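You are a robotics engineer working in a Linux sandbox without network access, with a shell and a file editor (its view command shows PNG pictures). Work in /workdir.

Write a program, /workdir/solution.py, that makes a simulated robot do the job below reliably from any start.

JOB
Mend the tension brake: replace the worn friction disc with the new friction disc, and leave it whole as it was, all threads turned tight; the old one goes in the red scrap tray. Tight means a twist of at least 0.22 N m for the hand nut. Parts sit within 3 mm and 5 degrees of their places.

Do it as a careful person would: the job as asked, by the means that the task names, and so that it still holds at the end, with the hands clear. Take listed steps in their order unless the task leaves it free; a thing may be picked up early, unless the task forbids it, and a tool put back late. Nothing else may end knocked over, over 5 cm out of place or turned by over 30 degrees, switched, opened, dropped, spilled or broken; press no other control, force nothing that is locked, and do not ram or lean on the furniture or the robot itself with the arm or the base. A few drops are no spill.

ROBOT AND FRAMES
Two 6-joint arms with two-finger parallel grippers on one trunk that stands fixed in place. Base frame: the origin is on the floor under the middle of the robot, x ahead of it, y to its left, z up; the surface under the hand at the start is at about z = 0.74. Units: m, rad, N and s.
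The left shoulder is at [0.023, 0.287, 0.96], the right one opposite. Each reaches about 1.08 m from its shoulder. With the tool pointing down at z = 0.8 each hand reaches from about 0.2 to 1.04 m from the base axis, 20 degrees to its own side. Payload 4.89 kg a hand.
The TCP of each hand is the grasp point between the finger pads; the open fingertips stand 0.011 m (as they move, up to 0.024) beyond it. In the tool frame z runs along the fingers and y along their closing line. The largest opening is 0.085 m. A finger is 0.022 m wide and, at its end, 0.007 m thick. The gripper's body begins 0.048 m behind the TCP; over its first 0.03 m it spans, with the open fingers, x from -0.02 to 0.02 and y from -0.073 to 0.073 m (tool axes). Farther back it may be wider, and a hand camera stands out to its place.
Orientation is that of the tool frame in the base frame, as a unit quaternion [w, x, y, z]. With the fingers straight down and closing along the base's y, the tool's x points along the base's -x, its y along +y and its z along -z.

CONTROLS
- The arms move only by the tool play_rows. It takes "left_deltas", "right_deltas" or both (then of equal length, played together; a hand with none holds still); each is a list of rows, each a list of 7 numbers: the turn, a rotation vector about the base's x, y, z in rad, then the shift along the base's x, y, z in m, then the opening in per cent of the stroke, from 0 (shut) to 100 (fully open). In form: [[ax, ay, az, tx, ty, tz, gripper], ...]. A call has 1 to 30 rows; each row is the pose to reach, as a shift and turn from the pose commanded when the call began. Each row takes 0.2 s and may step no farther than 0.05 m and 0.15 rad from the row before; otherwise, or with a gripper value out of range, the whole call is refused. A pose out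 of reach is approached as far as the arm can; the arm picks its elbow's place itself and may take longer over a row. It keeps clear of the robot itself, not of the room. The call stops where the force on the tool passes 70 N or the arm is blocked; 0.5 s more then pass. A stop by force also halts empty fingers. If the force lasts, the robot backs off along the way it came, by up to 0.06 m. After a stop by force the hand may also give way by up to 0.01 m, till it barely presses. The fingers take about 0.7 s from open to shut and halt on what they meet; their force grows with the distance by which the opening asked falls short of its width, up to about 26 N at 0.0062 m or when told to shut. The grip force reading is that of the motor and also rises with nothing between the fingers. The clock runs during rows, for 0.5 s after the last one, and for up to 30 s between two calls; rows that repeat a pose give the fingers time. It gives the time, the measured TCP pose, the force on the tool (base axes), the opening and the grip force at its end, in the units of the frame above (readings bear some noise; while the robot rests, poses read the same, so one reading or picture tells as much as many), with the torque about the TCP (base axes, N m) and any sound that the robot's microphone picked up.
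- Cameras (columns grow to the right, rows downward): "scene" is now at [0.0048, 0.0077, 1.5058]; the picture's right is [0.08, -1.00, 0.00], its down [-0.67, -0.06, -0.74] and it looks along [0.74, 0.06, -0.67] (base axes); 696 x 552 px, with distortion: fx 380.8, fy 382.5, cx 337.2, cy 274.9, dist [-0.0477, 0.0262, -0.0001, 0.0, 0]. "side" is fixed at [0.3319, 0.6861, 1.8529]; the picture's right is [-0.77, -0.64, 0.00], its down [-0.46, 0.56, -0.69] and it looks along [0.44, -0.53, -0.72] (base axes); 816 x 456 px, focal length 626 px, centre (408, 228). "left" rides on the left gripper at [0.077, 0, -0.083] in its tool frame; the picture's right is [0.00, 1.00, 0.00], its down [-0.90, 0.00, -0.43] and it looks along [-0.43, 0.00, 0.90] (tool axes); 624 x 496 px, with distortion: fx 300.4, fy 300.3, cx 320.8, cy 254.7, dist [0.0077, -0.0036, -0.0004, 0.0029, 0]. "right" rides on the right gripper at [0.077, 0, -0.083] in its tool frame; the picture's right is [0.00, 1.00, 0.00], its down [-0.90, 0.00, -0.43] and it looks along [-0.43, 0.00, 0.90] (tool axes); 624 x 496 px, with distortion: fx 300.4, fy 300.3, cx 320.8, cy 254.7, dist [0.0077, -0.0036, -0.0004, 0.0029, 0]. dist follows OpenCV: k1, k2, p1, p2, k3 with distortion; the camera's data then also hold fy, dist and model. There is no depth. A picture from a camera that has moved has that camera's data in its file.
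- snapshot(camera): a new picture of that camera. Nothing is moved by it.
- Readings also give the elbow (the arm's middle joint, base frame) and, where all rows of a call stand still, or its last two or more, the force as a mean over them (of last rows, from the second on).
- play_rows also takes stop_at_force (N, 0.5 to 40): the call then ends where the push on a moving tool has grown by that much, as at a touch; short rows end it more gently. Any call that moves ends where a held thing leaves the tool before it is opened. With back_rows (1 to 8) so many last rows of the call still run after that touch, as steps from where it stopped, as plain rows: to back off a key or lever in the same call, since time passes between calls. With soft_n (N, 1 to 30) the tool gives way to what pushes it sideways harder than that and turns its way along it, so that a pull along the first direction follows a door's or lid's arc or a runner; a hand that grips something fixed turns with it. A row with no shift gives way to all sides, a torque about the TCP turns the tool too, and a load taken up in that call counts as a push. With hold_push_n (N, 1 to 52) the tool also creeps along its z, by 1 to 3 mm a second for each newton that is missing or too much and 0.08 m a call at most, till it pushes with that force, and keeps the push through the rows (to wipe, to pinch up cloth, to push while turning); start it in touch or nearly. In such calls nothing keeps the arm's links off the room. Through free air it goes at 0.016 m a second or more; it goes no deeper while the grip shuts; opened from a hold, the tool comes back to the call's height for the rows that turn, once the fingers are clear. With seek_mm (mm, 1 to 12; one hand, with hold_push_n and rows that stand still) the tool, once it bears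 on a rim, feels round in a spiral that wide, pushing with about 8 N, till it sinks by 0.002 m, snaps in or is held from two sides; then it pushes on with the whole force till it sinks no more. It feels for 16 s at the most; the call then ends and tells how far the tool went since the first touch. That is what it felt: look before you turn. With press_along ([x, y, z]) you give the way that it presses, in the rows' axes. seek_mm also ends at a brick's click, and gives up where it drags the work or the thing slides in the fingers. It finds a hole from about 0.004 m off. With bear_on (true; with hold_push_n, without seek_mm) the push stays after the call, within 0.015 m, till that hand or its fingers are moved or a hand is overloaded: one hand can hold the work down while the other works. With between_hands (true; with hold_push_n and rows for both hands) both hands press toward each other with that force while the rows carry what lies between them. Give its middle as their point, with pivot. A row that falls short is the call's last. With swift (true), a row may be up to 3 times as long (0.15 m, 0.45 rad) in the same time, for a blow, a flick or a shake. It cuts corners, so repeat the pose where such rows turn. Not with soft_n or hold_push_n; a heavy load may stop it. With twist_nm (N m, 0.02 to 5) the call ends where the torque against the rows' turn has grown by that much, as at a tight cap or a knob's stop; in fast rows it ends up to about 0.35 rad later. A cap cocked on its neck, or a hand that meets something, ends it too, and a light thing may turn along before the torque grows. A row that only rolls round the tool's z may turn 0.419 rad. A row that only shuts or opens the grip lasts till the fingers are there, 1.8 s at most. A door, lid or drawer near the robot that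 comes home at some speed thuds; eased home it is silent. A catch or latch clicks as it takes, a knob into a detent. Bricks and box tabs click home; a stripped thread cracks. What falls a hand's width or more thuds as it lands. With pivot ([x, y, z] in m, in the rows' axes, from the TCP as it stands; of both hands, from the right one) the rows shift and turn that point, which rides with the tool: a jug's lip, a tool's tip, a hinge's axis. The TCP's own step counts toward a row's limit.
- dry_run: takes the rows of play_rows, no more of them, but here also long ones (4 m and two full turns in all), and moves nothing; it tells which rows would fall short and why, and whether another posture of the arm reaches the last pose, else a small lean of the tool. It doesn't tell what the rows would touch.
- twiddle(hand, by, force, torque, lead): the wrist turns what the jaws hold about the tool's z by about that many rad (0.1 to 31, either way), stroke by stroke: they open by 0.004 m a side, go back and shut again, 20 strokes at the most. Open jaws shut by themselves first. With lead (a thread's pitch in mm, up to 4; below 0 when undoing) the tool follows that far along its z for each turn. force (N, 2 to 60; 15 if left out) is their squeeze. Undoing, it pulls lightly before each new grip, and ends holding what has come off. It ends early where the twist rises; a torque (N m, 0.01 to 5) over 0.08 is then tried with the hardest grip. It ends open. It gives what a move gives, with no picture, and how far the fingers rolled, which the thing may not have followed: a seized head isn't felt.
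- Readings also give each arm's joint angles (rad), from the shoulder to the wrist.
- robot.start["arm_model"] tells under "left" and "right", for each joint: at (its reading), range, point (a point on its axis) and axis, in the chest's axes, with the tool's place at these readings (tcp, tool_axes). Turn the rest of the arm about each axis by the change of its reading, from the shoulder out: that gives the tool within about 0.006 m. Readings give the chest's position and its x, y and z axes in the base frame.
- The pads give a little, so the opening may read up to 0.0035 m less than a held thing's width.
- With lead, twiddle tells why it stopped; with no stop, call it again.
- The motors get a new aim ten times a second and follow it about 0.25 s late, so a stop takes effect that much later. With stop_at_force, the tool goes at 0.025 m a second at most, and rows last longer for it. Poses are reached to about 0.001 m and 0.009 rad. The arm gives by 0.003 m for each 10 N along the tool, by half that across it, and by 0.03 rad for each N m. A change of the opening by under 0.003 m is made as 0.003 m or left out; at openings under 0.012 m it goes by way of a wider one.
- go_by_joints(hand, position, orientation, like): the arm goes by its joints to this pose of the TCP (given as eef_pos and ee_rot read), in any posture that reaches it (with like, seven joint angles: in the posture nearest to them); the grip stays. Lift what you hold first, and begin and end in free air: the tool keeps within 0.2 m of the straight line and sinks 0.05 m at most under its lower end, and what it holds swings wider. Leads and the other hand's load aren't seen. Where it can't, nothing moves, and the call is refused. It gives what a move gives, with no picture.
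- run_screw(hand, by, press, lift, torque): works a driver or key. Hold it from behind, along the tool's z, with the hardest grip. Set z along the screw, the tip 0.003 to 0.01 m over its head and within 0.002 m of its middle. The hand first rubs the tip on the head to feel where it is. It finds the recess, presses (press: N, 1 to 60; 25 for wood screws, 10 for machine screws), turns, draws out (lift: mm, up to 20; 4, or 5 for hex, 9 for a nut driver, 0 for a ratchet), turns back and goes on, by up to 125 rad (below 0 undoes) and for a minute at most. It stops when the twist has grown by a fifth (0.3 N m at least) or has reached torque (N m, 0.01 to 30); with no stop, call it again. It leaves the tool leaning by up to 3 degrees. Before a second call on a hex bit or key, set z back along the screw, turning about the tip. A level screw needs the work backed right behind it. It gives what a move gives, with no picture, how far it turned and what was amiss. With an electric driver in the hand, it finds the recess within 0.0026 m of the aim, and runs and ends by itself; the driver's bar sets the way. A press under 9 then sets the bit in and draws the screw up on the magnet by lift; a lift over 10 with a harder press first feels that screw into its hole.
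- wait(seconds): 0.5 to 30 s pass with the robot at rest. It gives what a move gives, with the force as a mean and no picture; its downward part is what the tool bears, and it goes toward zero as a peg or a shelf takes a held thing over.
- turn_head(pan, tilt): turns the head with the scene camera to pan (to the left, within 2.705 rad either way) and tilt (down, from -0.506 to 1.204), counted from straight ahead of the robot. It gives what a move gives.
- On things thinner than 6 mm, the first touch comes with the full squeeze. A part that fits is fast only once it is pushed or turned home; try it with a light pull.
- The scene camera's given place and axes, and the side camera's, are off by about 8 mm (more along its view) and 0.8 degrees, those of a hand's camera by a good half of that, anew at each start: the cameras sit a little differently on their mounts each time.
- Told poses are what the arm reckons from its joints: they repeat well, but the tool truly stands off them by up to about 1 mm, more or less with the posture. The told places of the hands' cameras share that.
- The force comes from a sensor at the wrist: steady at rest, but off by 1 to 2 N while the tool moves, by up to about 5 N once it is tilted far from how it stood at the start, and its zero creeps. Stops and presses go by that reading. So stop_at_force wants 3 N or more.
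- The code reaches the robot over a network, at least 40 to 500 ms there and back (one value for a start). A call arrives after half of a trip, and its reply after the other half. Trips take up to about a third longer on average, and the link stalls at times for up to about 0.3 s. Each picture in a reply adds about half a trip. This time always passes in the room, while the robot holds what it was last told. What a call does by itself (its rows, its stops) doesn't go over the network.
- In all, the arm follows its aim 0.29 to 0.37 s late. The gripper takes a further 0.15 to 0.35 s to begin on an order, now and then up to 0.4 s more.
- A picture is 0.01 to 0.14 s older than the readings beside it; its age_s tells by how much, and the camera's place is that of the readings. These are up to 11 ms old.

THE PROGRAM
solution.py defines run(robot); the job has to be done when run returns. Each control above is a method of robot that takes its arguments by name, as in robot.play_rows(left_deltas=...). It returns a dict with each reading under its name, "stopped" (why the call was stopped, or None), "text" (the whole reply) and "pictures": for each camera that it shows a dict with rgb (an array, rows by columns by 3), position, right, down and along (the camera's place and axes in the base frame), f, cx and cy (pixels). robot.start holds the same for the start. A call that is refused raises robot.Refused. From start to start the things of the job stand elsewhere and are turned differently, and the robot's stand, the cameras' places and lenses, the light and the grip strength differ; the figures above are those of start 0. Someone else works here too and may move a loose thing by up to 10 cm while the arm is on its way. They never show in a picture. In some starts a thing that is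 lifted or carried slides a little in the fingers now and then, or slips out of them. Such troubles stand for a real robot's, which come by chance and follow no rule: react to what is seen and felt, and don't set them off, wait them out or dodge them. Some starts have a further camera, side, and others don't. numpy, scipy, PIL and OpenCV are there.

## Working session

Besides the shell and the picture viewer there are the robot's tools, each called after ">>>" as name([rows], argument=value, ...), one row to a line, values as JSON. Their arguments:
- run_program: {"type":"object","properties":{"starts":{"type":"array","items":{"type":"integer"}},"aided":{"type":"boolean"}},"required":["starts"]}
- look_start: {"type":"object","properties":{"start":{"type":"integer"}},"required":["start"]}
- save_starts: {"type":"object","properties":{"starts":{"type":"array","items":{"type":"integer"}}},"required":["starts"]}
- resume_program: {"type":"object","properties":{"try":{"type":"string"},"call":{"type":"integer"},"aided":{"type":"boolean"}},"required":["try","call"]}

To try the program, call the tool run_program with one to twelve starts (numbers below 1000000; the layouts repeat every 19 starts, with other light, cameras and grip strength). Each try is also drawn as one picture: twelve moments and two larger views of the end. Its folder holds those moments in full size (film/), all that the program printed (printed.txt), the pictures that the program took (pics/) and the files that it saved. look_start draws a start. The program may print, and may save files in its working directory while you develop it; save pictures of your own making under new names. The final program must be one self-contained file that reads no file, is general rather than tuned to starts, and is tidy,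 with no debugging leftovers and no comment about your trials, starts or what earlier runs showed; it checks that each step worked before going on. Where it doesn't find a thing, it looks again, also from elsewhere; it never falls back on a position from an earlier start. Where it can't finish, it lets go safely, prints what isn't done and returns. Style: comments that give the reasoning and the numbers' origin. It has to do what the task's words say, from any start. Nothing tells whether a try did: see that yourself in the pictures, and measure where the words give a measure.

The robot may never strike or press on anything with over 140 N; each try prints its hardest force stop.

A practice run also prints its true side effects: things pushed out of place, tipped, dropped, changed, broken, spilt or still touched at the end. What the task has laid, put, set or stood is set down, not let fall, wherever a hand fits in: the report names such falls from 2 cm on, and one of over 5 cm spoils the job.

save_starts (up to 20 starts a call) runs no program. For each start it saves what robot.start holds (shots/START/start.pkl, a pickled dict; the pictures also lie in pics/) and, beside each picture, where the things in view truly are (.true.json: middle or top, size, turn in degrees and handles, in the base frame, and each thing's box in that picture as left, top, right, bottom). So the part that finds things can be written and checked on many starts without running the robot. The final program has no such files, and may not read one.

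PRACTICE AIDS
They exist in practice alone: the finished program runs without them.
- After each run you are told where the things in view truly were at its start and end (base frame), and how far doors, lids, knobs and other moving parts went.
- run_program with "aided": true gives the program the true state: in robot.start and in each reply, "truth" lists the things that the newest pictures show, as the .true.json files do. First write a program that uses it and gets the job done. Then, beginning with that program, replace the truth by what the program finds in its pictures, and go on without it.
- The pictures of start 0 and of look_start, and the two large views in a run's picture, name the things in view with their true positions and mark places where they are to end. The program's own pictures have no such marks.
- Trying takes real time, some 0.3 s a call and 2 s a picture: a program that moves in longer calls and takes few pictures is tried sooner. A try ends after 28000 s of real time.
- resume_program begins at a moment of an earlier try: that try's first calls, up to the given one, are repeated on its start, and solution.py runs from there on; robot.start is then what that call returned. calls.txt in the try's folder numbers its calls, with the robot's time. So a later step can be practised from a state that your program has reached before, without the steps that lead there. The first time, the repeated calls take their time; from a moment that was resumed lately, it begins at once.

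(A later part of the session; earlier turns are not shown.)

```bash
cd /workdir; sed -n 1,420p solution.py
```

```text
"""Replace the worn friction disc of the tension brake.

The brake is a stack on an upright spindle: disc, drum, pressure plate (its eye
on a pin), spring, thrust collar, hand nut. The parts come off from the top and
are set on the bench, the worn disc goes in the scrap tray, the new one on the
spindle, and the stack is built up again and tightened.

Things are found in the hand cameras, first by colour, then by fitting their
outlines. Every part is looked at right before it is gripped, and one that was
moved or has slipped out of the fingers is searched for and taken again.
Units are m, rad and N, except in the drawings of the shapes, which are in mm.
"""
import itertools

import cv2
import numpy as np
from scipy.optimize import least_squares
from scipy.spatial.transform import Rotation

UP = np.array([0.0, 0.0, 1.0])
BENCH_Z = 0.74  # from the job sheet; measured again together with the brake


class Mishap(Exception):
    """A step did not work out; it may be tried again."""


class GiveUp(Exception):
    """The job cannot go on."""


# --------------------------------------------------------------------- poses

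def turn(vector):
    return Rotation.from_rotvec(np.array(vector, float)).as_matrix()


def rotvec(matrix):
    return Rotation.from_matrix(matrix).as_rotvec()


def wrap(angle):
    return (angle + np.pi) % (2 * np.pi) - np.pi


def apart(a, b):
    """Distance of two points as seen from above."""
    return float(np.hypot(a[0] - b[0], a[1] - b[1]))


class Pose:
    def __init__(self, p=(0, 0, 0), R=None):
        self.p = np.array(p, float)
        self.R = np.eye(3) if R is None else np.array(R, float)

    def __call__(self, points):
        return np.asarray(points) @ self.R.T + self.p

    def __matmul__(self, other):
        return Pose(self(other.p), self.R @ other.R)

    def __add__(self, shift):
        return Pose(self.p + shift, self.R)

    def inverse(self):
        return Pose(-self.R.T @ self.p, self.R.T)

    def nudged(self, change, axes=np.eye(3)):
        """Shifted by change[:3] and turned by change[3:], both given in axes."""
        return Pose(self.p + axes @ change[:3], turn(axes @ change[3:]) @ self.R)

    def toward(self, other, share):
        return Pose(self.p + share * (other.p - self.p),
                    turn(share * rotvec(other.R @ self.R.T)) @ self.R)

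    def like(self, other, distance):
        """Whether another pose is within this distance and about 20 degrees."""
        return np.linalg.norm(self.p - other.p) < distance and np.linalg.norm(self.R - other.R) < 0.5

    @property
    def yaw(self):
        return float(np.arctan2(self.R[1, 0], self.R[0, 0]))

    @property
    def tilt(self):
        return float(np.arccos(np.clip(self.R[2, 2], -1, 1)))


def upright(p, yaw=0.0):
    return Pose(p, turn(yaw * UP))


def tool_axes(heading=0.0, lean=0.0):
    """Fingers down, then leaning toward heading; the camera is on the near side."""
    return turn(heading * UP) @ turn([0, -lean, 0]) @ np.diag([-1.0, 1.0, -1.0])


def lean_for(direction):
    """The lean at which a direction, given in the tool frame, points up."""
    return float(np.arctan2(-direction[0], -direction[2]))


def tool_angles(axes):
    """Heading and lean of a tool whose closing line is level."""
    return np.array([np.arctan2(-axes[0, 1], axes[1, 1]), lean_for(axes[2])])


def grid(reach, step):
    """Points of a level square around the origin."""
    line = np.arange(-reach, reach + step / 2, step)
    return np.stack(np.meshgrid(line, line, [0.0]), -1).reshape(-1, 3)


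# -------------------------------------------------------------------- shapes
# A shape is a list of convex pieces. The sizes are those of the outlines in
# calibrated close-ups, so chamfers make them a little under the nominal ones.

# The mix of red, green and blue that falls when one steps out over an outline.
TINTS = {'blue': (-.5, -.5, 1), 'red': (1, -1, 0), 'yellow': (.5, .5, -1),
         'orange': (1, -.3, -.7), 'grey': (1, -2, 1), 'dark': (-.33, -.33, -.33),
         None: (0, 0, 0)}


class Piece:
    def __init__(self, points, tint=None):
        self.points, self.tint = np.asarray(points, float), tint


def cylinder(diameter, heights, tint=None, x=0.0):
    a = np.linspace(0, 2 * np.pi, 48, endpoint=False)
    ring = np.c_[x + diameter / 2 * np.cos(a), diameter / 2 * np.sin(a), 0 * a]
    return Piece(np.concatenate([ring + z * UP for z in heights]) / 1000, tint)


def block(xs, ys, zs, tint=None):
    return Piece(np.array([(x, y, z) for x in xs for y in ys for z in zs]) / 1000, tint)


def placed(shape, pose):
    return [Piece(pose(piece.points), piece.tint) for piece in shape]


def plate_outline(heights, tint=None):
    return [block((22, 55), (-6, 6), heights, tint), cylinder(19.5, heights, tint, x=63),
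            cylinder(49, heights, tint)]


def fingertip(gap):
    """How far the fingertips stand beyond the TCP: they swing on 57.5 mm links."""
    return np.sqrt(0.0575 ** 2 - (gap / 2 - 0.0055) ** 2) - 0.033


def pads(gap):
    """The dark faces and light flanks of the finger pads, in the tool frame."""
    tip, half, shape = 1000 * fingertip(gap), 500 * gap, []
    face = ((-11.4, -36.6), (10.3, -36.6), (10.3, -2.7), (7.5, 0.5), (-11.4, 0.5))
    for s in (-1, 1):
        shape.append(block([10.3], (s * (half + 1.5), s * (half + 6.6)), (tip - 36.6, tip - 2.7)))
        shape.append(Piece([(x / 1000, s * y / 1000, (tip + z) / 1000)
                            for y in (half, half + 1.5) for x, z in face], 'dark'))
    return shape


def fingers(gap):
    """Fingers and knuckles, drawn generously, in the tool frame."""
    t, h = fingertip(gap), gap / 2
    finger = ((h, t), (h + .007, t), (h + .016, t - .022), (h + .016, t - .04), (h, t - .04))
    knuckle = ((h + .004, t - .04), (h + .02, t - .034), (.068, -.055), (.01, -.055))
    return [Piece([(x, s * y, z) for x in (-width, width) for y, z in side])
            for s in (-1, 1) for width, side in ((.011, finger), (.014, knuckle))]


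def pad_ends(*gaps):
    """Points on the ends of the fingers at these openings, in the tool frame."""
    return np.array([(x, s * (gap / 2 + y), fingertip(gap)) for gap in gaps
                     for s in (-1, 1) for x in (-.011, 0, .011) for y in (0, .007)])


def hand_points(gap):
    """Points on the fingers, the palm, the camera and the box opposite it, close
    enough together for the spindle not to pass between them."""
    body = [block((-20, 0, 20), np.linspace(-73, 73, 11), (-48, -63, -78)),
            block(np.linspace(-58, 38, 7), np.linspace(-38, 38, 6),
                  (-83, -105, -125, -150, -170, -200)),
            block((55, 70, 86, 103), np.linspace(-40, 40, 6), (-85, -102, -120))]
    return np.concatenate([pad_ends(gap)] + [piece.points for piece in fingers(gap) + body])


# The brake's frame: origin on the bench under the spindle, x toward the pin.
SPINDLE_TOP, PEG_SEAT, TRAY_FLOOR = 0.148, 0.022, 0.005
BASE = [block((-74.5, 94.2), (-49.3, 49.3), (2.7, 11.8), 'blue')]
FRAME = BASE + [cylinder(50, (12, 40)), cylinder(12, (40, 148)), cylinder(8, (12, 95), x=63)]
# The instruction board stands behind the brake; nothing is sought or put there.
BEHIND = 0.2
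BOARD = block((-350, 350), (1000 * BEHIND, 420), (0, 270))
# The palm is only 48 mm behind the TCP, so a part far down the spindle is taken
# aslant. At 40 degrees the hand clears the spindle and its camera the bench.
LEAN = np.radians(40)
SQUARE = 0.15  # a closing line within this angle of square to a part's axis pulls the part square
# A fallen part is stood up by leaning the hand. These are the limits over the bench:
# with the camera on top it can lean further.
LEANS = np.radians([-70, 45])


class Thing:
    """Something loose; its frame lies at the middle of its underside. The camera finds it
    by its outer pieces, and measures it by its inner edges too. Hands keep clear of solid."""

    def __init__(self, name, colour, radius, height, outer, inner=(), round_=True, solid=None):
        self.name, self.colour, self.radius, self.height = name, colour, radius, height
        self.outer, self.shape, self.solid = outer, [*outer, *inner], solid or outer
        self.round, self.middle = round_, height / 2 * UP
        self.extent = np.linalg.norm(self.points()[:, :2], axis=1).max()
        self.pose = None  # where it was last seen or put; None while unknown or held
        self.sure = True  # False if it may since have toppled
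        self.misses = []  # the tool's pose and its own in grips that came to nothing

    def points(self):
        return np.concatenate([piece.points[::1 + len(piece.points) // 40] for piece in self.outer])

    def attitudes(self, propped):
        """The ways in which it may lie, as rotations."""
        return [turn(yaw * UP) for yaw in ([0.0] if self.round else np.radians(np.arange(0, 360, 6)))]


class Part(Thing):
    """A part of the stack: seat is the height of its underside in the brake,
    width the diameter that is gripped, and grip_z the lowest height on it
    that the fingertips should reach. tilts are the angles, in degrees, at which
    it lies still without a prop."""

    def __init__(self, *looks, seat, width, grip_z, lean=0.0, round_=True, reversible=False, tilts=()):
        super().__init__(*looks, round_=round_)
        self.seat, self.width, self.grip_z, self.lean = seat, width, grip_z, lean
        self.reversible, self.tilts = reversible, tilts

    def attitudes(self, propped):
        """Flat, upside down or on its side; beside something also propped up on that."""
        flat = super().attitudes(propped)
        flat += [R @ turn([np.pi, 0, 0]) for R in flat if not self.reversible]
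        if not self.round:
            pitches = (-.3, -.15, .15, .3) * propped  # an end of the plate on a low part
            return flat + [R @ turn([0, pitch, 0]) for R in flat[::2] for pitch in pitches]
        return flat + [turn(yaw * UP) @ turn([0, np.radians(tilt), 0])
                       for tilt in {*self.tilts, *[20, 45, 70, 130, 155] * propped}
                       for yaw in np.radians(np.arange(0, 360, 20 if 50 < tilt < 100 else 45))
                       if tilt <= 90 or not self.reversible]

    def grip(self, axes):
        """The tool's pose in the part's frame, given its axes there, the width
        it grips, and by how much the grip may be made shallower."""
        slant = lean_for(axes[2])
        if abs(axes[2, 1]) > SQUARE:
            # Not across its axis: the part is merely taken by its middle.
            width = np.ptp(self.points() @ axes[:, 1])
            beyond = fingertip(min(width, 0.08)) - 0.007
            return Pose(self.middle - axes @ [0, 0, beyond], axes), width, 0.008
        if abs(slant) > np.radians(65):
            # Far from its axis, the widest place of the part goes 7 mm deep between the pads.
            waist, width = self.shape[0].points[:, 2].mean(), 2 * self.radius
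            return Pose(waist * UP - axes @ [0, 0, fingertip(width) - 0.007], axes), width, 0.006
        # Aslant, a corner of each pad (22 mm wide) points down; it is set under the part's axis.
        corner = 0.0105 * np.clip(slant / LEAN, -1, 1)
        z = self.grip_z + (0.0105 - abs(corner)) * abs(np.sin(slant))
        return (Pose(z * UP - axes @ [corner, 0, fingertip(self.width)], axes), self.width,
                self.height - 0.005 - self.grip_z)


def bore(*heights, diameter=13.0, x=0.0):
    return [cylinder(diameter, [z], 'dark', x) for z in heights]


def make_parts():
    """The parts from the top down, and the new disc."""
    nut = Part('hand nut', 'dull', .0207, .022,
               [cylinder(41.3, (7.5, 21)), cylinder(29, (0, 7.5)), cylinder(39.5, [22])], bore(-.1, 22.1),
               seat=.138, width=.041, grip_z=.005, tilts=(55, 90))
    collar = Part('thrust collar', 'yellow', .017, .011,
                  [cylinder(33.2, (0, 10.5), 'yellow')], bore(-.1, 11.1, diameter=13.5),
                  seat=.127, width=.034, grip_z=.002, reversible=True, tilts=(90,))
    spring = Part('brake spring', 'yellow', .011, .032, [cylinder(21.3, (1, 30.5), 'yellow')],
                  seat=.095, width=.022, grip_z=.008, reversible=True, tilts=(90,))
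    plate = Part('pressure plate', 'grey', .025, .016,
                 [*plate_outline((0, 8), 'grey'), cylinder(29, [16])],
                 [*plate_outline([.1]), *plate_outline([7.9]),
                  *bore(-.1, 16.1, diameter=13.5), *bore(-.1, 8, diameter=10, x=63)],
                 seat=.079, width=.030, grip_z=.0095, round_=False)
    drum = Part('brake drum', 'red', .042, .030,
                [cylinder(83.7, (0, 14.2), 'red'), cylinder(37.6, (14.2, 30))], bore(-.1, 30.1),
                seat=.049, width=.038, grip_z=.0165, lean=LEAN)
    worn, new = (Part(name, colour, .028, .009, [cylinder(55.5, (0.4, 8.8), tint)],
                      seat=.040, width=.056, grip_z=-.007, lean=LEAN, reversible=True, tilts=(90,))
                 for name, colour, tint in (('worn disc', 'dull', None),
                                            ('new disc', 'orange', 'orange')))
    return [nut, collar, spring, plate, drum, worn], new


def make_tray():
    walls = [block(xs, (-65, 65), (0, 35)) for xs in ((-80, -70), (70, 80))]
    walls += [block((-80, 80), ys, (0, 35)) for ys in ((-65, -55), (55, 65))]
    return Thing('scrap tray', 'red', .08, .035,
                 [block((-73, 73), (-57, 57), (4, 31), 'red'),
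                  block((-79.5, 79.5), (-64.5, 64.5), (31, 35), 'red')],
                 round_=False, solid=[block((-70, 70), (-55, 55), (0, 5)), *walls])


def make_peg():
    """The new disc's stand. Its square foot is drawn round, as its turn is not measured."""
    return Thing('peg block', None, .05, .036,
                 [cylinder(99, (0, 8)), cylinder(30, (8, 22)), cylinder(12, (22, 36))])


class Relief:
    """The height of everything on the bench, on a grid."""
    CELL, CORNER, CELLS = 0.0025, np.array([0.2, -1.0]), np.array([480, 800])

    def __init__(self, pieces, bench):
        heights = np.full(self.CELLS, bench, np.float32)
        for piece in sorted(pieces, key=lambda piece: piece.points[:, 2].max()):
            corners = cv2.convexHull(self.cells(piece.points)[:, ::-1].copy())
            cv2.fillConvexPoly(heights, corners, float(piece.points[:, 2].max()))
        self.maps = {0: heights}

    def cells(self, points):
        cells = np.rint((points[..., :2] - self.CORNER) / self.CELL)
        return np.clip(cells, 0, self.CELLS - 1).astype(np.int32)

    def under(self, points, margin=0.0):
        """The greatest height within margin of each point."""
        reach = round(margin / self.CELL)
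        if reach not in self.maps:
            disc = cv2.getStructuringElement(cv2.MORPH_ELLIPSE, (2 * reach + 1,) * 2)
            self.maps[reach] = cv2.dilate(self.maps[0], disc)
        cells = self.cells(points)
        return self.maps[reach][cells[..., 0], cells[..., 1]]

    def room(self, points, margin=0.0):
        """How far the points could sink before coming within margin of something."""
        return float((points[..., 2] - self.under(points, margin)).min())


# -------------------------------------------------------------------- vision

class View:
    """A picture of a hand camera. mount is the camera's shift and turn from
    its told place, in its own axes."""

    def __init__(self, picture, tool, gap, mount):
        self.rgb = cv2.GaussianBlur(np.asarray(picture['rgb'], np.float32), (0, 0), 0.7)
        self.told = camera_pose(picture)
        self.focal = np.array([picture['f'], picture.get('fy', picture['f'])], float)
        self.centre = np.array([picture['cx'], picture['cy']], float)
        self.dist = np.array(picture.get('dist', np.zeros(5)), float)
        self.size = np.array(self.rgb.shape[1::-1])
        self.tool, self.gap, self.mount = tool, gap, mount
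        self.cover = placed(fingers(gap), tool)
        self.masks = None

    def camera(self, mount=None):
        return self.told @ Pose().nudged(self.mount if mount is None else mount)

    def project(self, points, mount=None):
        seen = self.camera(mount).inverse()(points)
        x, y = (np.clip(seen[..., i] / np.maximum(seen[..., 2], 0.005), -2, 2) for i in (0, 1))
        k1, k2, p1, p2, k3 = self.dist
        r = np.minimum(x * x + y * y, 2.5)  # the lens model only holds within the picture
        gain = 1 + k1 * r + k2 * r * r + k3 * r ** 3
        return self.centre + self.focal * np.stack(
            [x * gain + 2 * p1 * x * y + p2 * (r + 2 * x * x),
             y * gain + p1 * (r + 2 * y * y) + 2 * p2 * x * y], -1)

    def ground(self, pixel, z):
        """The point at height z that a pixel shows; None above the horizon."""
        matrix = np.array([[self.focal[0], 0, self.centre[0]],
                           [0, self.focal[1], self.centre[1]], [0, 0, 1]])
        xy = cv2.undistortPoints(np.array(pixel, float).reshape(1, 1, 2), matrix, self.dist)
        camera = self.camera()
        ray = camera.R @ [*xy.ravel(), 1]
        return camera.p + ray * (z - camera.p[2]) / ray[2] if ray[2] < -0.1 else None

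    def hull(self, points):
        """Outline of a convex piece: its points, their pixels, the sides' normals and lengths."""
        pixels = self.project(points)
        order = cv2.convexHull(pixels.astype(np.float32), returnPoints=False).ravel()
        sides = np.roll(pixels[order], -1, 0) - pixels[order]
        lengths = np.linalg.norm(sides, axis=1) + 1e-9
        return points[order], pixels[order], sides[:, ::-1] * [1, -1] / lengths[:, None], lengths

    def hulls(self, pieces):
        """The outlines of those pieces that lie before the camera."""
        return [self.hull(piece.points) for piece in pieces
                if self.told.inverse()(piece.points)[:, 2].min() > 0.02]

    def shows(self, pixels, hulls, margin):
        """Which pixels are in the picture, and outside all these outlines."""
        free = ((pixels > 5) & (pixels < self.size - 6)).all(1)
        for _, corners, normals, _ in hulls:
            if len(corners) > 2:
                free &= ((pixels[:, None] - corners) * normals).sum(2).max(1) > margin
        return free

    def outline(self, shape, pose, hidden_by, rim_only=False):
        """Points every 3 px along the visible outlines of a shape, in its frame, with
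        their normals and tints, and the share of the outline that they make up.
        The pieces are stacked along the shape's z, which tells which hides which."""
        hulls = [self.hull(pose(piece.points)) for piece in shape]
        eye = pose.inverse()(self.told.p)[2]
        rank = [(-round(abs(piece.points[:, 2].mean() - eye), 5), i) for i, piece in enumerate(shape)]
        covers = self.hulls(hidden_by)
        samples, total = [], 1
        for i, (corners, _, normals, lengths) in enumerate(hulls):
            run = np.r_[0, np.cumsum(lengths)]
            along = np.arange(1.5, run[-1], 3.0)
            side = np.searchsorted(run, along, 'right') - 1
            share = ((along - run[side]) / lengths[side])[:, None]
            points = corners[side] * (1 - share) + np.roll(corners, -1, 0)[side] * share
            pixels = self.project(points)
            others = [h for j, h in enumerate(hulls) if rank[j] > rank[i] or rim_only and j != i]
            own = self.shows(pixels, others, -0.5 if rim_only else 1.5)
            total += own.sum() + (~self.shows(pixels, [], 0)).sum()
```

```bash
cd /workdir; sed -n 420,800p solution.py
```

```text
            total += own.sum() + (~self.shows(pixels, [], 0)).sum()
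            own &= self.shows(pixels, covers, 4)
            samples.append((pose.inverse()(points[own]), normals[side][own],
                            np.tile(TINTS[shape[i].tint], (own.sum(), 1))))
        points, normals, tints = (np.concatenate(column) for column in zip(*samples))
        return points, normals, tints, len(points) / total

    def contrast(self, pixels, normals, tints, span, smear):
        """Strength of the edge across each normal, at several pixels for each."""
        normals = normals[:, None]
        along = normals[..., ::-1] * [1, -1]
        step = sum(sample(self.rgb, pixels + k * along - span * normals)
                   - sample(self.rgb, pixels + k * along + span * normals) for k in smear) / len(smear)
        light = step.mean(2)
        # Without a tint any change counts, that of colour more: shadows lack it.
        plain = np.sqrt(light ** 2 + 3 * ((step - light[..., None]) ** 2).sum(2))
        return np.where(tints.any(1)[:, None], np.maximum((step * tints[:, None]).sum(2), 0), plain)

    def edges(self, pixels, normals, tints, reach):
        """The best edge within reach along each normal, and how much to trust it."""
        offsets = np.arange(-reach - 0.5, reach + 0.6, 0.5)
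        e = self.contrast(pixels[:, None] + normals[:, None] * offsets[:, None], normals, tints,
                          1.0, (-1, 0, 1))
        before, here, after = e[:, :-2], e[:, 1:-1], e[:, 2:]
        peak = (here >= before) & (here > after)
        merit = np.minimum(here, 40 + 0.1 * here) * peak * np.exp(-0.5 * (offsets[1:-1] / reach) ** 2)
        best = np.arange(len(pixels)), merit.argmax(1)
        a, b, c = before[best], here[best], after[best]
        offset = offsets[best[1] + 1] + 0.25 * (a - c) / np.minimum(a - 2 * b + c, -1e-6)
        # Grain makes steps of about 3 levels; from 12 on an edge is sure.
        return (pixels + normals * np.clip(offset, -reach, reach)[:, None],
                np.clip((b - 3) / 9, 0, 1) * peak[best])

    def slide(self, pixels, normals, tints, reach):
        """The shift in the picture that lays an outline best on its edges."""
        shifts, few = grid(reach, 2)[:, :2], slice(None, None, len(pixels) // 150 + 1)
        e = self.contrast(pixels[few, None] + shifts, normals[few], tints[few], 2.0, (0,))
        return shifts[(e / (e + 20)).mean(0).argmax()]

    def mask(self, colour):
        """Where the picture has this colour. Colours are log ratios to the bench,
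        which takes out the light and the camera's cast. The bench itself stays
        within 0.02 in both ratios; the nearest colour, bare steel, is 0.1 off."""
        if self.masks is None:
            logs = np.log(cv2.GaussianBlur(self.rgb, (0, 0), 0.8) + 4)
            logs = np.stack([logs.mean(2), logs[..., 0] - logs[..., 1], logs[..., 2] - logs[..., 1]], 2)
            pixels = self.project(self.ground(self.centre - [0, 60], BENCH_Z) + grid(0.2, 0.01))
            pixels = pixels[self.shows(pixels, self.hulls(self.cover), 4)]
            seen = sample(logs, pixels[None])[0]
            # The bench is the greenest thing about, even where it is not the largest.
            bench = np.median(seen[np.argsort(seen[:, 1:].max(1))[:len(seen) // 3]], axis=0)
            bench = np.median(seen[abs(seen - bench)[:, 1:].max(1) < 0.06], axis=0)
            light, red, blue = np.moveaxis(logs - bench, 2, 0)
            self.masks = {
                'bench': (abs(red) < .05) & (abs(blue) < .05) & (abs(light) < .6),
                'blue': (blue > .25) & (red < .02),
                'red': (red > .62) & (red + blue > .3),
                'yellow': (red < .7) * np.clip((-blue - .25) / .35, 0, 1),
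                'orange': (red > .4) & (red < .62) & (blue < -.31) & (blue > -.62),
                'grey': (red + blue > .1) & (red < .22) & (abs(blue - .1) < .1) & (light > -.55),
                # The nut and the worn disc are dark, but their faces may shine. This mask
                # is graded, since a threshold would give soft shadows a sharp rim.
                'dull': ((abs(red - .2) < .35) & (abs(blue) < .25))
                * (1.5 * np.clip(-light, -.3, 2.5) + 6 * np.clip(red, 0, .2))}
            self.masks = {name: mask.astype(np.float32) for name, mask in self.masks.items()}
        return self.masks[colour]

    def spots(self, colour, radius, z, known=()):
        """Points at height z where a patch of this colour and about this radius stands out from
        its surroundings, the plainest first. The fingers and known pieces count for neither."""
        clear = np.ones(self.rgb.shape[:2], np.float32)
        for _, corners, _, _ in self.hulls([*self.cover, *known]):
            corners = np.rint(corners).astype(np.int32)
            cv2.fillConvexPoly(clear, corners, 0)
            cv2.polylines(clear, [corners], True, 0, 7)
        clear[[0, -1]] = clear[:, [0, -1]] = 0
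        step = min(radius / 6, 0.005)
        points = [*self.tool.p[:2], z] + grid(0.45, step)
        pixels = self.project(points).reshape(round(len(points) ** 0.5), -1, 2)
        clear = sample(clear, pixels)
        patch = clear * sample(self.mask(colour), pixels)
        out = np.linalg.norm(grid(round(1.9 * radius / step), 1), axis=1) * step / radius
        means = []
        for kernel in (out < 0.8, (out > 1.4) & (out < 1.9)):
            kernel = (kernel / kernel.sum()).reshape(round(len(out) ** 0.5), -1)
            share = cv2.filter2D(clear, -1, kernel)
            means.append(cv2.filter2D(patch, -1, kernel) / np.maximum(share, 0.6))
        merit, found = cv2.GaussianBlur(means[0] - means[1], (0, 0), 2).ravel(), []
        while merit.max() > 0.3 and len(found) < 8:
            found.append(points[merit.argmax()])
            merit[np.linalg.norm(points - found[-1], axis=1) < 1.5 * radius] = 0
        return found

    def rim_scores(self, shape, colour, pose, offsets, hidden_by):
        """How well a shape's rim parts its colour from the rest (1 at best), at each offset."""
        points, normals, _, share = self.outline(shape, pose, [*self.cover, *hidden_by], True)
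        if len(points) < 12 or share < 0.45:
            return np.zeros(len(offsets))
        middle = pose(points.mean(0))
        shifts = self.project(middle + offsets) - self.project(middle)
        pixels = self.project(pose(points))[:, None] + shifts
        across = max(2.5, len(points) / 40) * normals[:, None]
        mask = self.mask(colour)
        return np.clip(sample(mask, pixels - across) - sample(mask, pixels + across), -1, 1).mean(0)


def camera_pose(picture):
    return Pose(picture['position'], np.array([picture[k] for k in ('right', 'down', 'along')]).T)


def sample(image, pixels):
    pixels = pixels.astype(np.float32)
    return cv2.remap(image, pixels[..., 0], pixels[..., 1], cv2.INTER_LINEAR,
                     borderMode=cv2.BORDER_REPLICATE)


def match(views, shape, colour, pose, reach=0.0, hidden_by=()):
    """The best rim score within reach of a pose, on its level, and the pose there."""
    offsets = grid(reach, max(reach / 7, 0.001))
    scores = np.mean([view.rim_scores(shape, colour, pose, offsets, hidden_by) for view in views], 0)
    return float(scores.max()), pose + offsets[scores >= scores.max() - 0.02].mean(0)


# The job sheet gives the hand cameras' error: about 5 mm and 0.5 degrees.
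MOUNT_DOUBT = [0.005] * 3 + [0.008] * 3


def fit(views, shape, pose, doubt, calibrate=False, reaches=(3, 2, 1.5), slide=0,
        hidden_by=(), axes=np.eye(3)):
    """Lay a shape's outline on the edges in the views. doubt is how far the pose may be
    off in its six freedoms (0: not at all). With calibrate the camera's mount is fitted
    too, and the finger pads serve as a target: unlike the room they are free of the
    arm's own errors. Gives the pose and the share of the outline that lies on edges."""
    prior = np.r_[doubt, MOUNT_DOUBT if calibrate else np.zeros(6)]
    free, first_mount = prior > 0, views[0].mount

    def state(x):
        change = np.zeros(12)
        change[free] = x * prior[free]
        return pose.nudged(change[:6], axes), first_mount + change[6:]

    def misses(x):
        now, mount = state(x)
        return [((view.project((fixed or now)(points), mount) - edges) * normals).sum(1)
                for view, fixed, points, normals, edges, _ in seen]

    def residuals(x):
        # Cauchy weights, as many an edge point belongs to something else.
        r = np.concatenate([m * s[-1] for m, s in zip(misses(x), seen)]) / (0.3 * reach)
        return np.r_[np.sign(r) * np.sqrt(np.log1p(r * r)), x]

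    x = np.zeros(free.sum())
    for round_, reach in enumerate(reaches):
        now, mount = state(x)
        seen = []
        for view in views:
            view.mount = mount
            targets = [(shape, None, [*view.cover, *hidden_by])] if shape else []
            targets += [(pads(view.gap), view.tool, [])] if calibrate else []
            for pieces, fixed, covers in targets:
                points, normals, tints, _ = view.outline(pieces, fixed or now, covers)
                if len(points) >= 10:
                    pixels = view.project((fixed or now)(points))
                    if slide and round_ == 0:
                        pixels = pixels + view.slide(pixels, normals, tints, slide)
                    seen.append((view, fixed, points, normals,
                                 *view.edges(pixels, normals, tints, reach)))
        if not seen:
            return pose, 0.0
        x = least_squares(residuals, x, max_nfev=25).x
    now, mount = state(x)
    for view in views:
        view.mount = mount
    hits = [s[-1] * (abs(m) < 1) for m, s in zip(misses(x), seen) if not (shape and s[1])]
    return now, float(np.concatenate(hits).mean()) if hits else 0.0


# --------------------------------------------------------------------- hands

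OPEN = 0.085
SPARE = 0.016  # the fingers open this much wider than the part
# From the arm model: tool length, sideways offset and last link of the wrist,
# and upper arm plus forearm (0.817) less a little, so that it is never straight.
TOOL, OFFSET, LINK, REACH = 0.242, 0.134, 0.1, 0.803


class Hand:
    """One arm. Rows count from the commanded pose, which is kept here as aim:
    the measured one is up to 1 mm off it, and that would add up."""

    def __init__(self, robot, side):
        self.robot, self.side, self.reply = robot, side, robot.start
        self.aim, self.opening = self.pose, min(self.gap, OPEN)
        self.part = None   # what it holds,
        self.hold = None   # that part's pose in the tool frame,
        self.width = None  # and the gap that it leaves
        self.mount = None  # of its camera, once calibrated
        self.brake = None  # the brake's pose as this arm reckons it
        model = robot.start['arm_model'][side]
        self.shoulder = np.array(robot.start['chest position']) + model['point'][0]
        self.roll_sign = -np.sign(np.dot(model['axis'][-1], model['tool_axes'][2]))
        self.outward = np.sign(self.shoulder[1])
        self.rest = Pose([0.42, 0.45 * self.outward, BENCH_Z + 0.33], tool_axes())

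    def read(self, name):
        return np.array(self.reply[f'{self.side}_{name}'], float)

    @property
    def pose(self):
        axes = Rotation.from_quat(np.roll(self.read('ee_rot'), -1)).as_matrix()
        return Pose(self.read('eef_pos'), axes)

    @property
    def gap(self):
        return float(self.read('finger_gap'))

    @property
    def wrist(self):
        """The last joint's angle, growing as the down-pointing tool turns anticlockwise."""
        return self.roll_sign * self.read('joint angles')[-1]

    def slack(self, pose):
        """How much reach is left at a pose, worked out in the plane of the arm."""
        x, y, z = pose([0, 0, -TOOL]) - self.shoulder
        out = np.sqrt(max(x * x + y * y - OFFSET ** 2, 0))
        plane = np.arctan2(y, x) + self.outward * np.arctan2(OFFSET, out)
        lean = np.arctan2(pose.R[:2, 2] @ [np.cos(plane), np.sin(plane)], -pose.R[2, 2])
        return REACH - np.hypot(out - LINK * np.cos(lean), z - LINK * np.sin(lean))

    def reaches(self, *poses):
        """Whether the poses are within reach. TCP and wrist also keep 0.3 m before the trunk,
        and no more than 23 degrees over to the side of the idle arm."""
        x, y, _ = np.concatenate([pose([[0, 0, 0], [0, 0, -TOOL]]) for pose in poses]).T
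        clear = x.min() > 0.3 and (self.outward * y + 0.42 * x).min() > 0
        return clear and min(map(self.slack, poses)) > 0

    def look(self):
        picture = self.robot.snapshot(camera=self.side)['pictures'][self.side]
        return View(picture, self.pose, self.gap, np.zeros(6) if self.mount is None else self.mount)

    def wait(self, seconds):
        self.reply = self.robot.wait(seconds=seconds)

    def holds(self):
        """Whether the part is still there; the pads give by up to 3.5 mm."""
        if self.part and abs(self.gap - self.width) > 0.004:
            self.part = None
        return bool(self.part)

    def play(self, poses, **options):
        """One call through up to 30 poses. True if it ended at a force or twist asked for."""
        start, goal, part = self.aim, poses[-1], self.part
        turns, rows = np.zeros(3), []
        for before, pose in zip([start, *poses], poses):
            # Rolls of over half a turn must not wrap round.
            turns = turns + rotvec(pose.R @ before.R.T)
            short = rotvec(pose.R @ start.R.T)
            rows.append([*map(float, turns if np.linalg.norm(turns) > 3 else short),
                         *map(float, pose.p - start.p), 100 * self.opening / OPEN])
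        try:
            self.reply = self.robot.play_rows(**{f'{self.side}_deltas': rows}, **options)
        except self.robot.Refused as refusal:
            raise Mishap(f'a move was refused: {refusal}') from None
        why, now = self.reply['stopped'] or '', self.pose
        if 'line' in why:
            way = goal.p - start.p
            self.aim = start.toward(goal, (now.p - start.p) @ way / max(way @ way, 1e-12))
        elif why or 'seek_mm' in options:
            self.aim = now
        elif 'hold_push_n' in options:
            self.aim = Pose([*goal.p[:2], now.p[2]], goal.R)
        else:
            self.aim = goal
        if part and not self.holds():
            raise Mishap(f'the {part.name} slipped out of the fingers')
        if why and 'asked' not in why and 'seek_mm' not in options:
            raise Mishap(f'the {self.side} arm {why}')
        if np.linalg.norm(now.p - self.aim.p) > 0.012:
            self.aim = now
            raise Mishap(f'the {self.side} arm fell short')
        return 'asked' in why

    def move(self, *way, step=None, **options):
        """Go through poses on straight lines, in rows under the limits of 0.05 m and 0.15 rad,
        and more gently with a load. The last row is repeated, to come to rest."""
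        step = step or (0.025 if self.part else 0.04)
        poses = []
        for a, b in zip([self.aim, *way], way):
            count = max(np.linalg.norm(b.p - a.p) / step, np.linalg.norm(rotvec(b.R @ a.R.T)) / 0.13)
            count = max(1, int(np.ceil(count)))
            poses += [a.toward(b, (i + 1) / count) for i in range(count)]
        poses.append(poses[-1])
        return any(self.play(poses[i:i + 30], **options) for i in range(0, len(poses), 30))

    def feel(self, goal, force, step=0.005):
        """Go slowly until the goal or a touch of this force; True at a touch. Stops come
        0.3 s late and the arm gives 0.3 mm a newton, so a step of 2 mm adds about 10 N."""
        return self.move(goal, step=step, stop_at_force=force)

    def settle(self, goal):
        """In free air: reach a pose, even if aim was spoilt by a stop."""
        for _ in range(3):
            if np.linalg.norm(self.aim.p - goal.p) + np.linalg.norm(self.aim.R - goal.R) > 1e-4:
                self.move(goal)
            now = self.pose
            askew = np.linalg.norm(rotvec(now.R @ goal.R.T))
            if np.linalg.norm(now.p - goal.p) < 0.001 and askew < 0.012:
                return
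            self.aim = now

    def back_off(self):
        """Out along the fingers, which is the free way from the spindle."""
        self.feel(self.aim + -0.05 * self.aim.R[:, 2], 25, step=0.01)

    def release(self):
        self.part, self.opening = None, min(max(self.width or 0, self.gap) + SPARE, OPEN)
        self.play([self.aim])

    def grasp(self, part, hold, width, tolerance=0.003):
        """Shut on a part that is expected at the pose hold in the tool frame."""
        self.opening, self.width = 0.0, width
        self.play([self.aim] * 2)
        if abs(self.gap - width) > 0.002:
            self.play([self.aim] * 4)
        if abs(self.gap - width) > tolerance:
            raise Mishap(f'the fingers shut to {1000 * self.gap:.0f} mm, not on the {part.name}')
        self.width = self.gap
        # Parallel jaws bring a round part into their middle.
        self.part, self.hold, part.pose = part, hold + [0, -hold(part.middle)[1], 0], None

    def roll(self, angle, step=0.4, rest=0, **options):
        """Turn about the vertical, anticlockwise from above. Gives how far it went,
        and whether a twist stopped it."""
        count, before = max(1, int(np.ceil(abs(angle) / step))), self.wrist
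        poses = [Pose(self.aim.p, turn(angle * (i + 1) / count * UP) @ self.aim.R) for i in range(count)]
        stopped = self.play(poses + poses[-1:] * rest, **options)
        return abs(self.wrist - before), stopped

    def carrying(self, point, heading, lean=None):
        """The tool's pose that has the held part's origin at point, upright unless lean is given."""
        axes = tool_axes(heading, lean_for(self.hold.R[:, 2]) if lean is None else lean)
        return Pose(point - axes @ self.hold.p, axes)

    def heading_for(self, yaw):
        """The heading that gives the held part this yaw."""
        return wrap(yaw - (self.carrying(np.zeros(3), 0.0) @ self.hold).yaw)

    def body(self):
        """Points on the hand and on what it holds, in the tool frame."""
        points = hand_points(max(self.opening, self.gap))
        return np.concatenate([points, self.hold(self.part.points())]) if self.part else points


# ----------------------------------------------------------------- the bench

class Bench:
    """What stands where, how the hands get about over it, and how things are found."""

    def __init__(self, robot):
        self.hands = [Hand(robot, side) for side in ('left', 'right')]
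        self.stack, self.new = make_parts()
        self.nut, self.plate, self.worn = self.stack[0], self.stack[3], self.stack[5]
        self.tray, self.peg = make_tray(), make_peg()
        self.things = [*self.stack, self.new, self.tray, self.peg]
        self.z = BENCH_Z
        self.brake = None     # its pose
        self.main = None      # the hand that works at the spindle
        self.active = None    # the hand that is over the bench
        self.overview = None  # a picture of the bench before the brake

    def seat(self, part):
        return self.brake @ Pose(part.seat * UP)

    def on_spindle(self, pose):
        return apart(pose.p, self.brake.p) < 0.006

    def fitted(self, part):
        return bool(part.pose) and self.on_spindle(part.pose)

    def in_tray(self, pose):
        return (abs(self.tray.pose.inverse()(pose.p)) < [0.05, 0.035, 0.03]).all()
```

```bash
cd /workdir; sed -n 800,1160p solution.py
```

```text
        return (abs(self.tray.pose.inverse()(pose.p)) < [0.05, 0.035, 0.03]).all()

    def heading(self):
        """The approach square to the pin, which then passes beside the knuckles."""
        return wrap(2 * (self.brake.yaw + np.pi / 2)) / 2

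    def relief(self, without=None):
        pieces = placed([*FRAME, BOARD], self.brake) if self.brake else []
        for thing in self.things:
            if thing.pose and thing is not without:
                pieces += placed(thing.solid, thing.pose)
        return Relief(pieces, self.z)

    # ------------------------------------------------------ getting about

    def use(self, hand):
        """Only one hand is over the bench at a time."""
        for other in self.hands:
            if other is not hand and apart(other.aim.p, other.rest.p) > 0.02:
                self.active = other
                self.travel(other, other.rest)
        self.active = hand

    def travel(self, hand, goal):
        """Go straight as seen from above, and no higher than it takes to pass over things."""
        start, body, relief = hand.aim, hand.body(), self.relief()
        first, last = tool_angles(start.R), tool_angles(goal.R)
        count = 1 + int(max(apart(start.p, goal.p) / (0.025 if hand.part else 0.035),
                            np.linalg.norm(last - first) / 0.125))
        way = [Pose(start.p + share * (goal.p - start.p), tool_axes(*(first + share * (last - first))))
               for share in np.linspace(0, 1, count + 1)]
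        # A held part may slide down in the fingers. The parts on the bench are up to
        # 32 mm tall, and one may have been moved unseen.
        spare, need = 0.022 if hand.part else 0.009, []
        for pose in way:
            points = pose(body)
            tops = np.maximum(relief.under(points, 0.02) + spare, self.z + 0.04)
            need.append(pose.p[2] + (tops - points[:, 2]).max())
        need = np.maximum.reduce([need, np.r_[need[1:], 0], np.r_[0, need[:-1]]])
        rising, falling = np.maximum.accumulate(need), np.maximum.accumulate(need[::-1])[::-1]
        heights = np.maximum(np.minimum(rising, falling), [pose.p[2] for pose in way])
        way = [Pose([*pose.p[:2], z], pose.R) for pose, z in zip(way, heights)] + [goal]
        hand.move(*(b for a, b in zip([start, *way], way)
                    if b is goal or np.linalg.norm(a.p - b.p) + np.linalg.norm(a.R - b.R) > 1e-3))

    def look_at(self, point, hand, distance=0.19, lean=0.0, thing=None, unlike=None, insist=False):
        """A picture of a point, as nearly as possible by this hand, from this distance and at
        this lean. A thing there should not be hidden, and the view should differ from unlike."""
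        relief, body, options = self.relief(thing), hand_points(OPEN), []
        for heading, more, farther, off_axis in itertools.product(
                np.radians([0, -20, 20, -40, 40, -65, 65]), np.radians([0, 12, 24, 36]),
                (1, 1.2, 1.5, 2), np.radians([25.5, 40])):
            # The camera's place in the tool frame and its 25.5 degree slant are from the job sheet.
            axes = tool_axes(heading, lean + more)
            ray = axes @ [-np.sin(off_axis), 0, np.cos(off_axis)]
            pose = Pose(point - farther * distance * ray - axes @ [0.077, 0, -0.083], axes)
            if ray[2] > -0.4 or relief.room(pose(body), 0.02) < 0.02:
                continue
            # Costs are in rad of departure from the view wished for.
            cost = 0.5 * abs(heading) + more + 1.2 * (farther - 1) + off_axis
            if thing and apart(point, self.brake.p) > 0.02:
                cost += 1.5 * (relief.room(point - np.arange(0.03, 0.19, 0.01)[:, None] * ray, 0.01) < 0)
            if unlike:
                other = (point - unlike.told.p) / np.linalg.norm(point - unlike.told.p)
                cost += 6 * max(0.6 - np.arccos(min(ray @ other, 1)), 0)
            options += [(cost + 0.8 * (one is not hand), one, pose)
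                        for one in ([hand] if insist else self.hands) if one.reaches(pose)]
        if not options:
            return None
        _, hand, pose = min(options, key=lambda option: option[0])
        self.use(hand)
        hand.opening = OPEN
        try:
            self.travel(hand, pose)
        except Mishap as mishap:
            print(f'{mishap}; looking from elsewhere')
            return None
        view = hand.look()
        if hand.mount is None:
            if fit([view], [], Pose(), np.zeros(6), True, (8, 6, 5, 4, 3, 2, 2), slide=50)[1] > 0.5:
                hand.mount = view.mount
        return view

    def surveys(self, around, distance=0.36):
        """Pictures of the whole bench, starting at around and going outward."""
        x, y = (self.brake.p if self.brake else around)[:2]
        # The places lie close enough for one picture to show what the fingers hide in the next.
        places = [(x + dx, y + dy) for dx in (0.04, -0.2)
                  for dy in (0, 0.17, -0.17, 0.4, -0.4, 0.65, -0.65)]
        for place in [around[:2], *sorted(places, key=lambda place: apart(place, around))]:
            view = self.look_at(np.array([*place, self.z]), self.active or self.hands[0], distance)
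            if view:
                yield view

    # --------------------------------------------------- finding the brake

    def brake_shape(self):
        """The closed brake, by the outlines that stand out best."""
        shape = list(BASE)
        for part in self.stack[:5]:
            pieces = plate_outline((0, 8)) if part is self.plate else part.shape[:1]
            shape += placed(pieces, Pose(part.seat * UP))
        return shape

    def spot_brake(self, view):
        """The board behind the brake shows it in print too; that fails the fit in depth."""
        shape, found = self.brake_shape(), []
        for point in view.spots('blue', 0.09, self.z):
            for yaw in np.radians(np.arange(0, 360, 6)):
                score, pose = match([view], BASE, 'blue', upright(point, yaw), 0.045)
                if score > 0.35:
                    found.append(fit([view], shape, pose, [.01, .01, 0, 0, 0, .06], reaches=(5, 3, 2)))
        pose, support = max(found, key=lambda entry: entry[1], default=(None, 0))
        return pose if support > 0.45 else None

    def set_brake(self, pose):
        self.brake = pose
        for part in self.stack:
            part.pose = self.seat(part)

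    def calibrate(self, hand, doubt):
        """Fit the brake and this hand's camera to each other. A far, a slanted and a
        near view together tell the camera's aim and the bench's height."""
        stations = ((.04, .07, .38, 0), (.1, 0, .24, .6), (.11, 0, .19, 0))
        views = [self.look_at(self.brake(z * UP) - [short, 0, 0], hand, distance, lean, insist=True)
                 for z, short, distance, lean in stations]
        views = [view for view in views if view]
        if not views:
            return None
        for view in views:
            view.mount = views[-1].mount if hand.mount is None else hand.mount
        pose, support = fit(views, self.brake_shape(), self.brake, doubt, True,
                            (5, 4, 3, 2, 1.5, 1.5), slide=14)
        if support < 0.55:
            return None
        hand.brake, hand.mount = pose, views[0].mount
        return views[0]

    def find_brake(self):
        # The search starts in the middle of the hands' common reach.
        for view in self.surveys(np.array([0.8, 0.05]), 0.42):
            guess = self.spot_brake(view)
            if guess:
                self.set_brake(guess)
                over = Pose(guess(0.21 * UP), tool_axes())
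                self.main = max(self.hands, key=lambda hand: min(hand.slack(over), 0))
                self.overview = self.calibrate(self.main, [.01, .01, .005, 0, 0, .05])
                if self.overview:
                    self.set_brake(self.main.brake)
                    self.z = self.brake.p[2]
                    return
        raise GiveUp('the brake was not found')

    # ------------------------------------------------ finding loose things

    def rests(self, thing, eye, point, relief):
        """The poses in which a thing may lie if its middle is seen from eye toward point:
        on the bench, or on the tray's floor, the base, the peg, or a part of the brake."""
        ray, poses, points = (point - eye) / (point - eye)[2], [], thing.points() - thing.middle
        levels = [0, TRAY_FLOOR, 0.012, PEG_SEAT, 0.03, 0.04, 0.049, 0.063, 0.087]
        for level in levels[:1] if thing is self.tray else levels:
            middle = point + (self.z + level + thing.middle[2] - point[2]) * ray
            under, beside = (relief.under(middle + grid(reach, reach / 4)) - self.z - level
                             for reach in (thing.radius, thing.extent))
            # Above the bench it only stays put if a fair share of it is borne.
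            borne = (abs(under) < 0.004).mean() > 0.2
            propped = bool(((beside > 0.004) & (beside < SPINDLE_TOP)).any())
            if borne or level == 0 or level == PEG_SEAT and thing is self.new:
                for R in thing.attitudes(propped):
                    z = self.z + level - (points @ R[2]).min()
                    poses.append(Pose(point + (z - point[2]) * ray - R @ thing.middle, R))
        return [pose for pose in poses if apart(pose(thing.middle), self.brake.p) > thing.radius + 0.004]

    def threaded(self, part):
        """The poses in which a part may sit on the spindle."""
        if part is self.tray:
            return []
        higher = np.arange(part.seat + 0.004, SPINDLE_TOP + 0.003, 0.004)
        return ([self.seat(part) @ Pose(R=R) for R in Thing.attitudes(part, False)] +
                [self.brake @ Pose(z * UP) for z in higher])

    def known(self, without):
        """The pieces of the other parts, where they stand."""
        return [piece for part in [*self.stack, self.new] if part.pose and part is not without
                for piece in placed(part.outer, part.pose)]

    def matches(self, views, thing, poses, reach):
        """Rim scores and bettered poses, the best first. Of two that fit alike,
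        the upright one is the likelier."""
        found, points, pieces = [], thing.points(), self.known(thing)
        for pose in poses:
            top = pose(points)[:, 2].max()
            overhead = [piece for piece in pieces if piece.points[:, 2].min() > top]
            found.append(match(views, thing.outer, thing.colour, pose, reach, overhead))
        return sorted(found, key=lambda entry: 0.04 * (entry[1].tilt > 0.1) - entry[0])

    def judge(self, views, thing, start):
        """Fit a pose. Its merit is the rim score plus the share of the outline that lies on
        edges: about 1.5 for the thing itself, and about 0.5 for a shadow or the like."""
        shift, tip = (0.0005, 0) if self.on_spindle(start) else (0.004, 0.15 * (thing is not self.tray))
        pose, support = fit(views, placed(thing.shape, Pose(-thing.middle)), start @ Pose(thing.middle),
                            [shift, shift, .002, tip, tip, .15], reaches=(5, 4, 3, 2, 1.5))
        pose, points = pose @ Pose(-thing.middle), thing.points()
        # A fit that leaves the thing floating or sunk has taken it the wrong way up.
        floating = abs(pose(points)[:, 2].min() - start(points)[:, 2].min())
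        score = self.matches(views, thing, [pose], 0.001)[0][0]
        refuted = sum(pose.like(missed, 0.003) for _, missed in thing.misses)
        doubt = 40 * max(floating - 0.002, 0) + 0.03 * (pose.tilt > 0.15) + 0.05 * refuted
        return score + support - doubt, pose

    def sightings(self, view, thing):
        """Poses of what may be the thing in this view, the likeliest first."""
        relief, found = self.relief(thing), self.matches([view], thing, self.threaded(thing), 0.001)[:1]
        ground = view.mask('bench') + view.mask('blue') + view.mask('red')
        for point in view.spots(thing.colour, thing.radius, self.z + thing.middle[2], self.known(thing)):
            on_bench = sample(ground, view.project(point + grid(0.06, 0.015))[None]).mean() > 0.25
            if on_bench and self.brake.inverse()(point)[1] < BEHIND + 0.03:
                poses = self.rests(thing, view.told.p, point, relief)
                found += self.matches([view], thing, poses, 0.012)[:1]
        found = [(self.judge([view], thing, pose)[0], pose) for score, pose in found if score > 0.4]
        return [pose for merit, pose in sorted(found, key=lambda entry: -entry[0]) if merit > 0.8]

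    def refine(self, view, thing, pose, reach):
        """The pose to half a mm, keeping its level and tilt, and the rim score there."""
        pose = self.matches([view], thing, [pose], reach)[0][1]
        turning = 0.0 if thing.round and pose.tilt < 0.1 else 0.1
        pose, _ = fit([view], thing.shape, pose, [.004, .004, 0, 0, 0, turning], reaches=(4, 3, 2, 1.5))
        return pose, self.matches([view], thing, [pose], 0.001)[0][0]

    def close_up(self, thing, pose, hand, **wishes):
        distance = max(0.19, 3.6 * thing.radius)  # nearer, the fingers would be at the bench
        return self.look_at(pose(thing.middle), hand, distance, thing=thing, **wishes)

    def measure(self, thing, guess, eye, hand):
        """The thing's pose from two close views, or None if it is not where guessed from eye."""
        first = self.close_up(thing, guess, hand)
        second = first and self.close_up(thing, guess, self.active, unlike=first)
        return second and self.solve([first, second], thing, guess, eye)

    def solve(self, views, thing, guess, eye):
        """The way of lying near a guess that fits the views best; None if none fits."""
        relief = self.relief(thing)
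        if self.on_spindle(guess):
            starts = self.matches(views, thing, self.threaded(thing), 0.001)
        else:
            poses = self.rests(thing, eye, guess(thing.middle), relief)
            starts = self.matches(views, thing, poses, 0.012)
        merit, pose = max((self.judge(views, thing, start) for _, start in starts[:8]),
                          key=lambda entry: entry[0], default=(0, None))
        if merit < 0.9:
            return None
        if thing is not self.tray and thing.reversible and pose.tilt > np.pi / 2:
            pose = pose @ Pose(2 * thing.middle, turn([np.pi, 0, 0]))
        # What lies about flat on a known level is taken to lie exactly so.
        flat = pose.tilt < min(0.15, 0.006 / thing.extent) and not self.on_spindle(pose)
        for level in (relief.under(pose.p), self.z + PEG_SEAT * (thing is self.new)):
            if flat and abs(pose.p[2] - level) < 0.004:
                return self.refine(views[0], thing, upright([*pose.p[:2], level], pose.yaw), 0.002)[0]
        return pose

    def locate(self, thing, hand, around=None):
        """Look closely where the thing was; failing that, search the bench, twice over."""
        if around is None:
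            around = (thing.pose or self.active.pose).p
        views = [view for view in [thing.pose and self.close_up(thing, thing.pose, hand)] if view]
        if views and thing.sure:
            thing.pose, score = self.refine(views[0], thing, thing.pose, 0.012)
            if score > 0.8:
                return
        thing.pose, thing.sure, checked = None, True, []
        for view in itertools.chain(views, self.surveys(around), self.surveys(around, 0.27)):
            for guess in self.sightings(view, thing)[:3]:
                if sum(apart(guess.p, place) < 0.02 for place in checked) < 2:
                    checked.append(guess.p)
                    # Until it is measured, the hands keep clear of the guess.
                    thing.pose = guess
                    thing.pose = self.measure(thing, guess, view.told.p, hand)
                    if thing.pose:
                        return
        raise GiveUp(f'the {thing.name} was not found')


# ------------------------------------------------------------------- the job

PITCH = 0.00175            # of the M12 thread
STROKE = 2.6               # to either side; the last joint ends at 3.05
TIGHT, TWIST = 0.22, 0.33  # N m: what is asked, and what is applied to be sure of it
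HOVER = 0.025              # over the spindle's tip: room for a part that has slid in the fingers
TRIES = 10                 # grips for one step; standing a fallen part up takes two or three


class Job(Bench):
    def __init__(self, robot):
        super().__init__(robot)
        self.order = [self.new, *self.stack[4::-1]]  # of the mended stack, from below
        self.thread = 0.0     # rad that the nut is known to run on its thread
        self.gripped = None   # where the camera saw the held part before it was lifted

    # ------------------------------------------------------ taking a part

    def take_from_spindle(self, part, hand):
        self.use(hand)
        pose = upright([*(hand.brake or self.brake).p[:2], part.pose.p[2]], part.pose.yaw)
        grip, width, _ = part.grip(pose.R.T @ tool_axes(self.heading(), part.lean))
        tool = pose @ grip
        # From above the nut, or aslant from in front of the spindle.
        start = tool + (-0.05 * tool.R[:, 2] if part.lean else (self.z + 0.2 - tool.p[2]) * UP)
        hand.opening = width + SPARE
        self.travel(hand, start)
        hand.settle(start)
        if hand.feel(tool, 10, step=0.01):
            raise Mishap(f'the hand met something on its way to the {part.name}')
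        hand.grasp(part, grip.inverse(), width)
        if part is self.nut:
            self.unscrew(hand)
        elif not self.lift_off(hand):
            raise Mishap(f'the {part.name} does not come off')

    def lift_off(self, hand):
        """Draw the held part straight up, over the spindle's tip if it is there. True if it came."""
        part = hand.aim @ hand.hold
        rise = self.z + SPINDLE_TOP + HOVER - part.p[2] if apart(part.p, self.brake.p) < 0.02 else 0.02
        return rise < 0.001 or not hand.feel(hand.aim + rise * UP, 20)

    def choose_grip(self, part, wished):
        """The best grip on a loose part: the hand, the tool's pose, and the part's pose and
        width as gripped. None if there is no room for the fingers."""
        relief, options = self.relief(part), []
        flipped = [part.pose @ Pose(2 * part.middle, turn([np.pi, 0, 0]))] * part.reversible
        headings, leans = np.radians(np.arange(-120, 121, 5)), LEAN * np.array([0, 1, .5, -.5, -1, -1.5])
        for pose, heading, lean in itertools.product([part.pose, *flipped], headings, leans):
            grip, width, depth = part.grip(pose.R.T @ tool_axes(heading, lean))
            tool, opening = pose @ grip, min(width + SPARE, OPEN)
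            # The fingertips stay 1.5 mm over what is under them, if they still reach the part then.
            lift = max(0.0015 - relief.room(tool(pad_ends(min(width, OPEN), opening))), 0)
            tool = tool + lift * UP
            body = tool(hand_points(opening))
            if lift > depth or width > OPEN - 0.01 or relief.room(body, 0.002) < 0:
                continue
            cost = 20 * lift + 0.3 * (relief.room(body, 0.01) < 0) + self.grip_cost(part, pose, tool)
            options += [(cost + 0.4 * (hand is not wished), hand, tool, pose, width)
                        for hand in self.hands if hand.reaches(tool, tool + 0.04 * UP)]
        return min(options, key=lambda option: option[0])[1:] if options else None

    def grip_cost(self, part, pose, tool):
        """How poor a grip is. The weights only rank: above all it should let the part be
        stood up, then differ from grips that failed, then spare a second grip."""
        (heading, lean), axes = tool_angles(tool.R), pose.R.T @ tool.R
        askew, righting = abs(axes[2, 1]), lean_for(axes[2])
        swing = wrap(heading - self.heading() - (0 if part.round else pose.yaw - self.brake.yaw))
        cost = (0.1 * (abs(swing) + abs(heading) + abs(lean)) + 0.4 * (not self.ready(part, tool, pose))
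                + 0.5 * sum(tool.like(missed, 0.01) for missed, _ in part.misses))
        if askew > SQUARE:
            # Such a grip only gets the part out of a corner; by its ends it holds best.
            cost += 5 - askew + abs(lean)
        else:
            cost += 3 * askew + 2 * abs(righting - np.clip(righting, *LEANS))
        if not part.round and pose.tilt > 1:
            # The plate's arm has to lie between the fingers, and to swing upward.
            cost += 3 * abs(axes[0, 1]) - (tool_axes(0, np.clip(righting, *LEANS)) @ axes[0])[2]
        return cost
```

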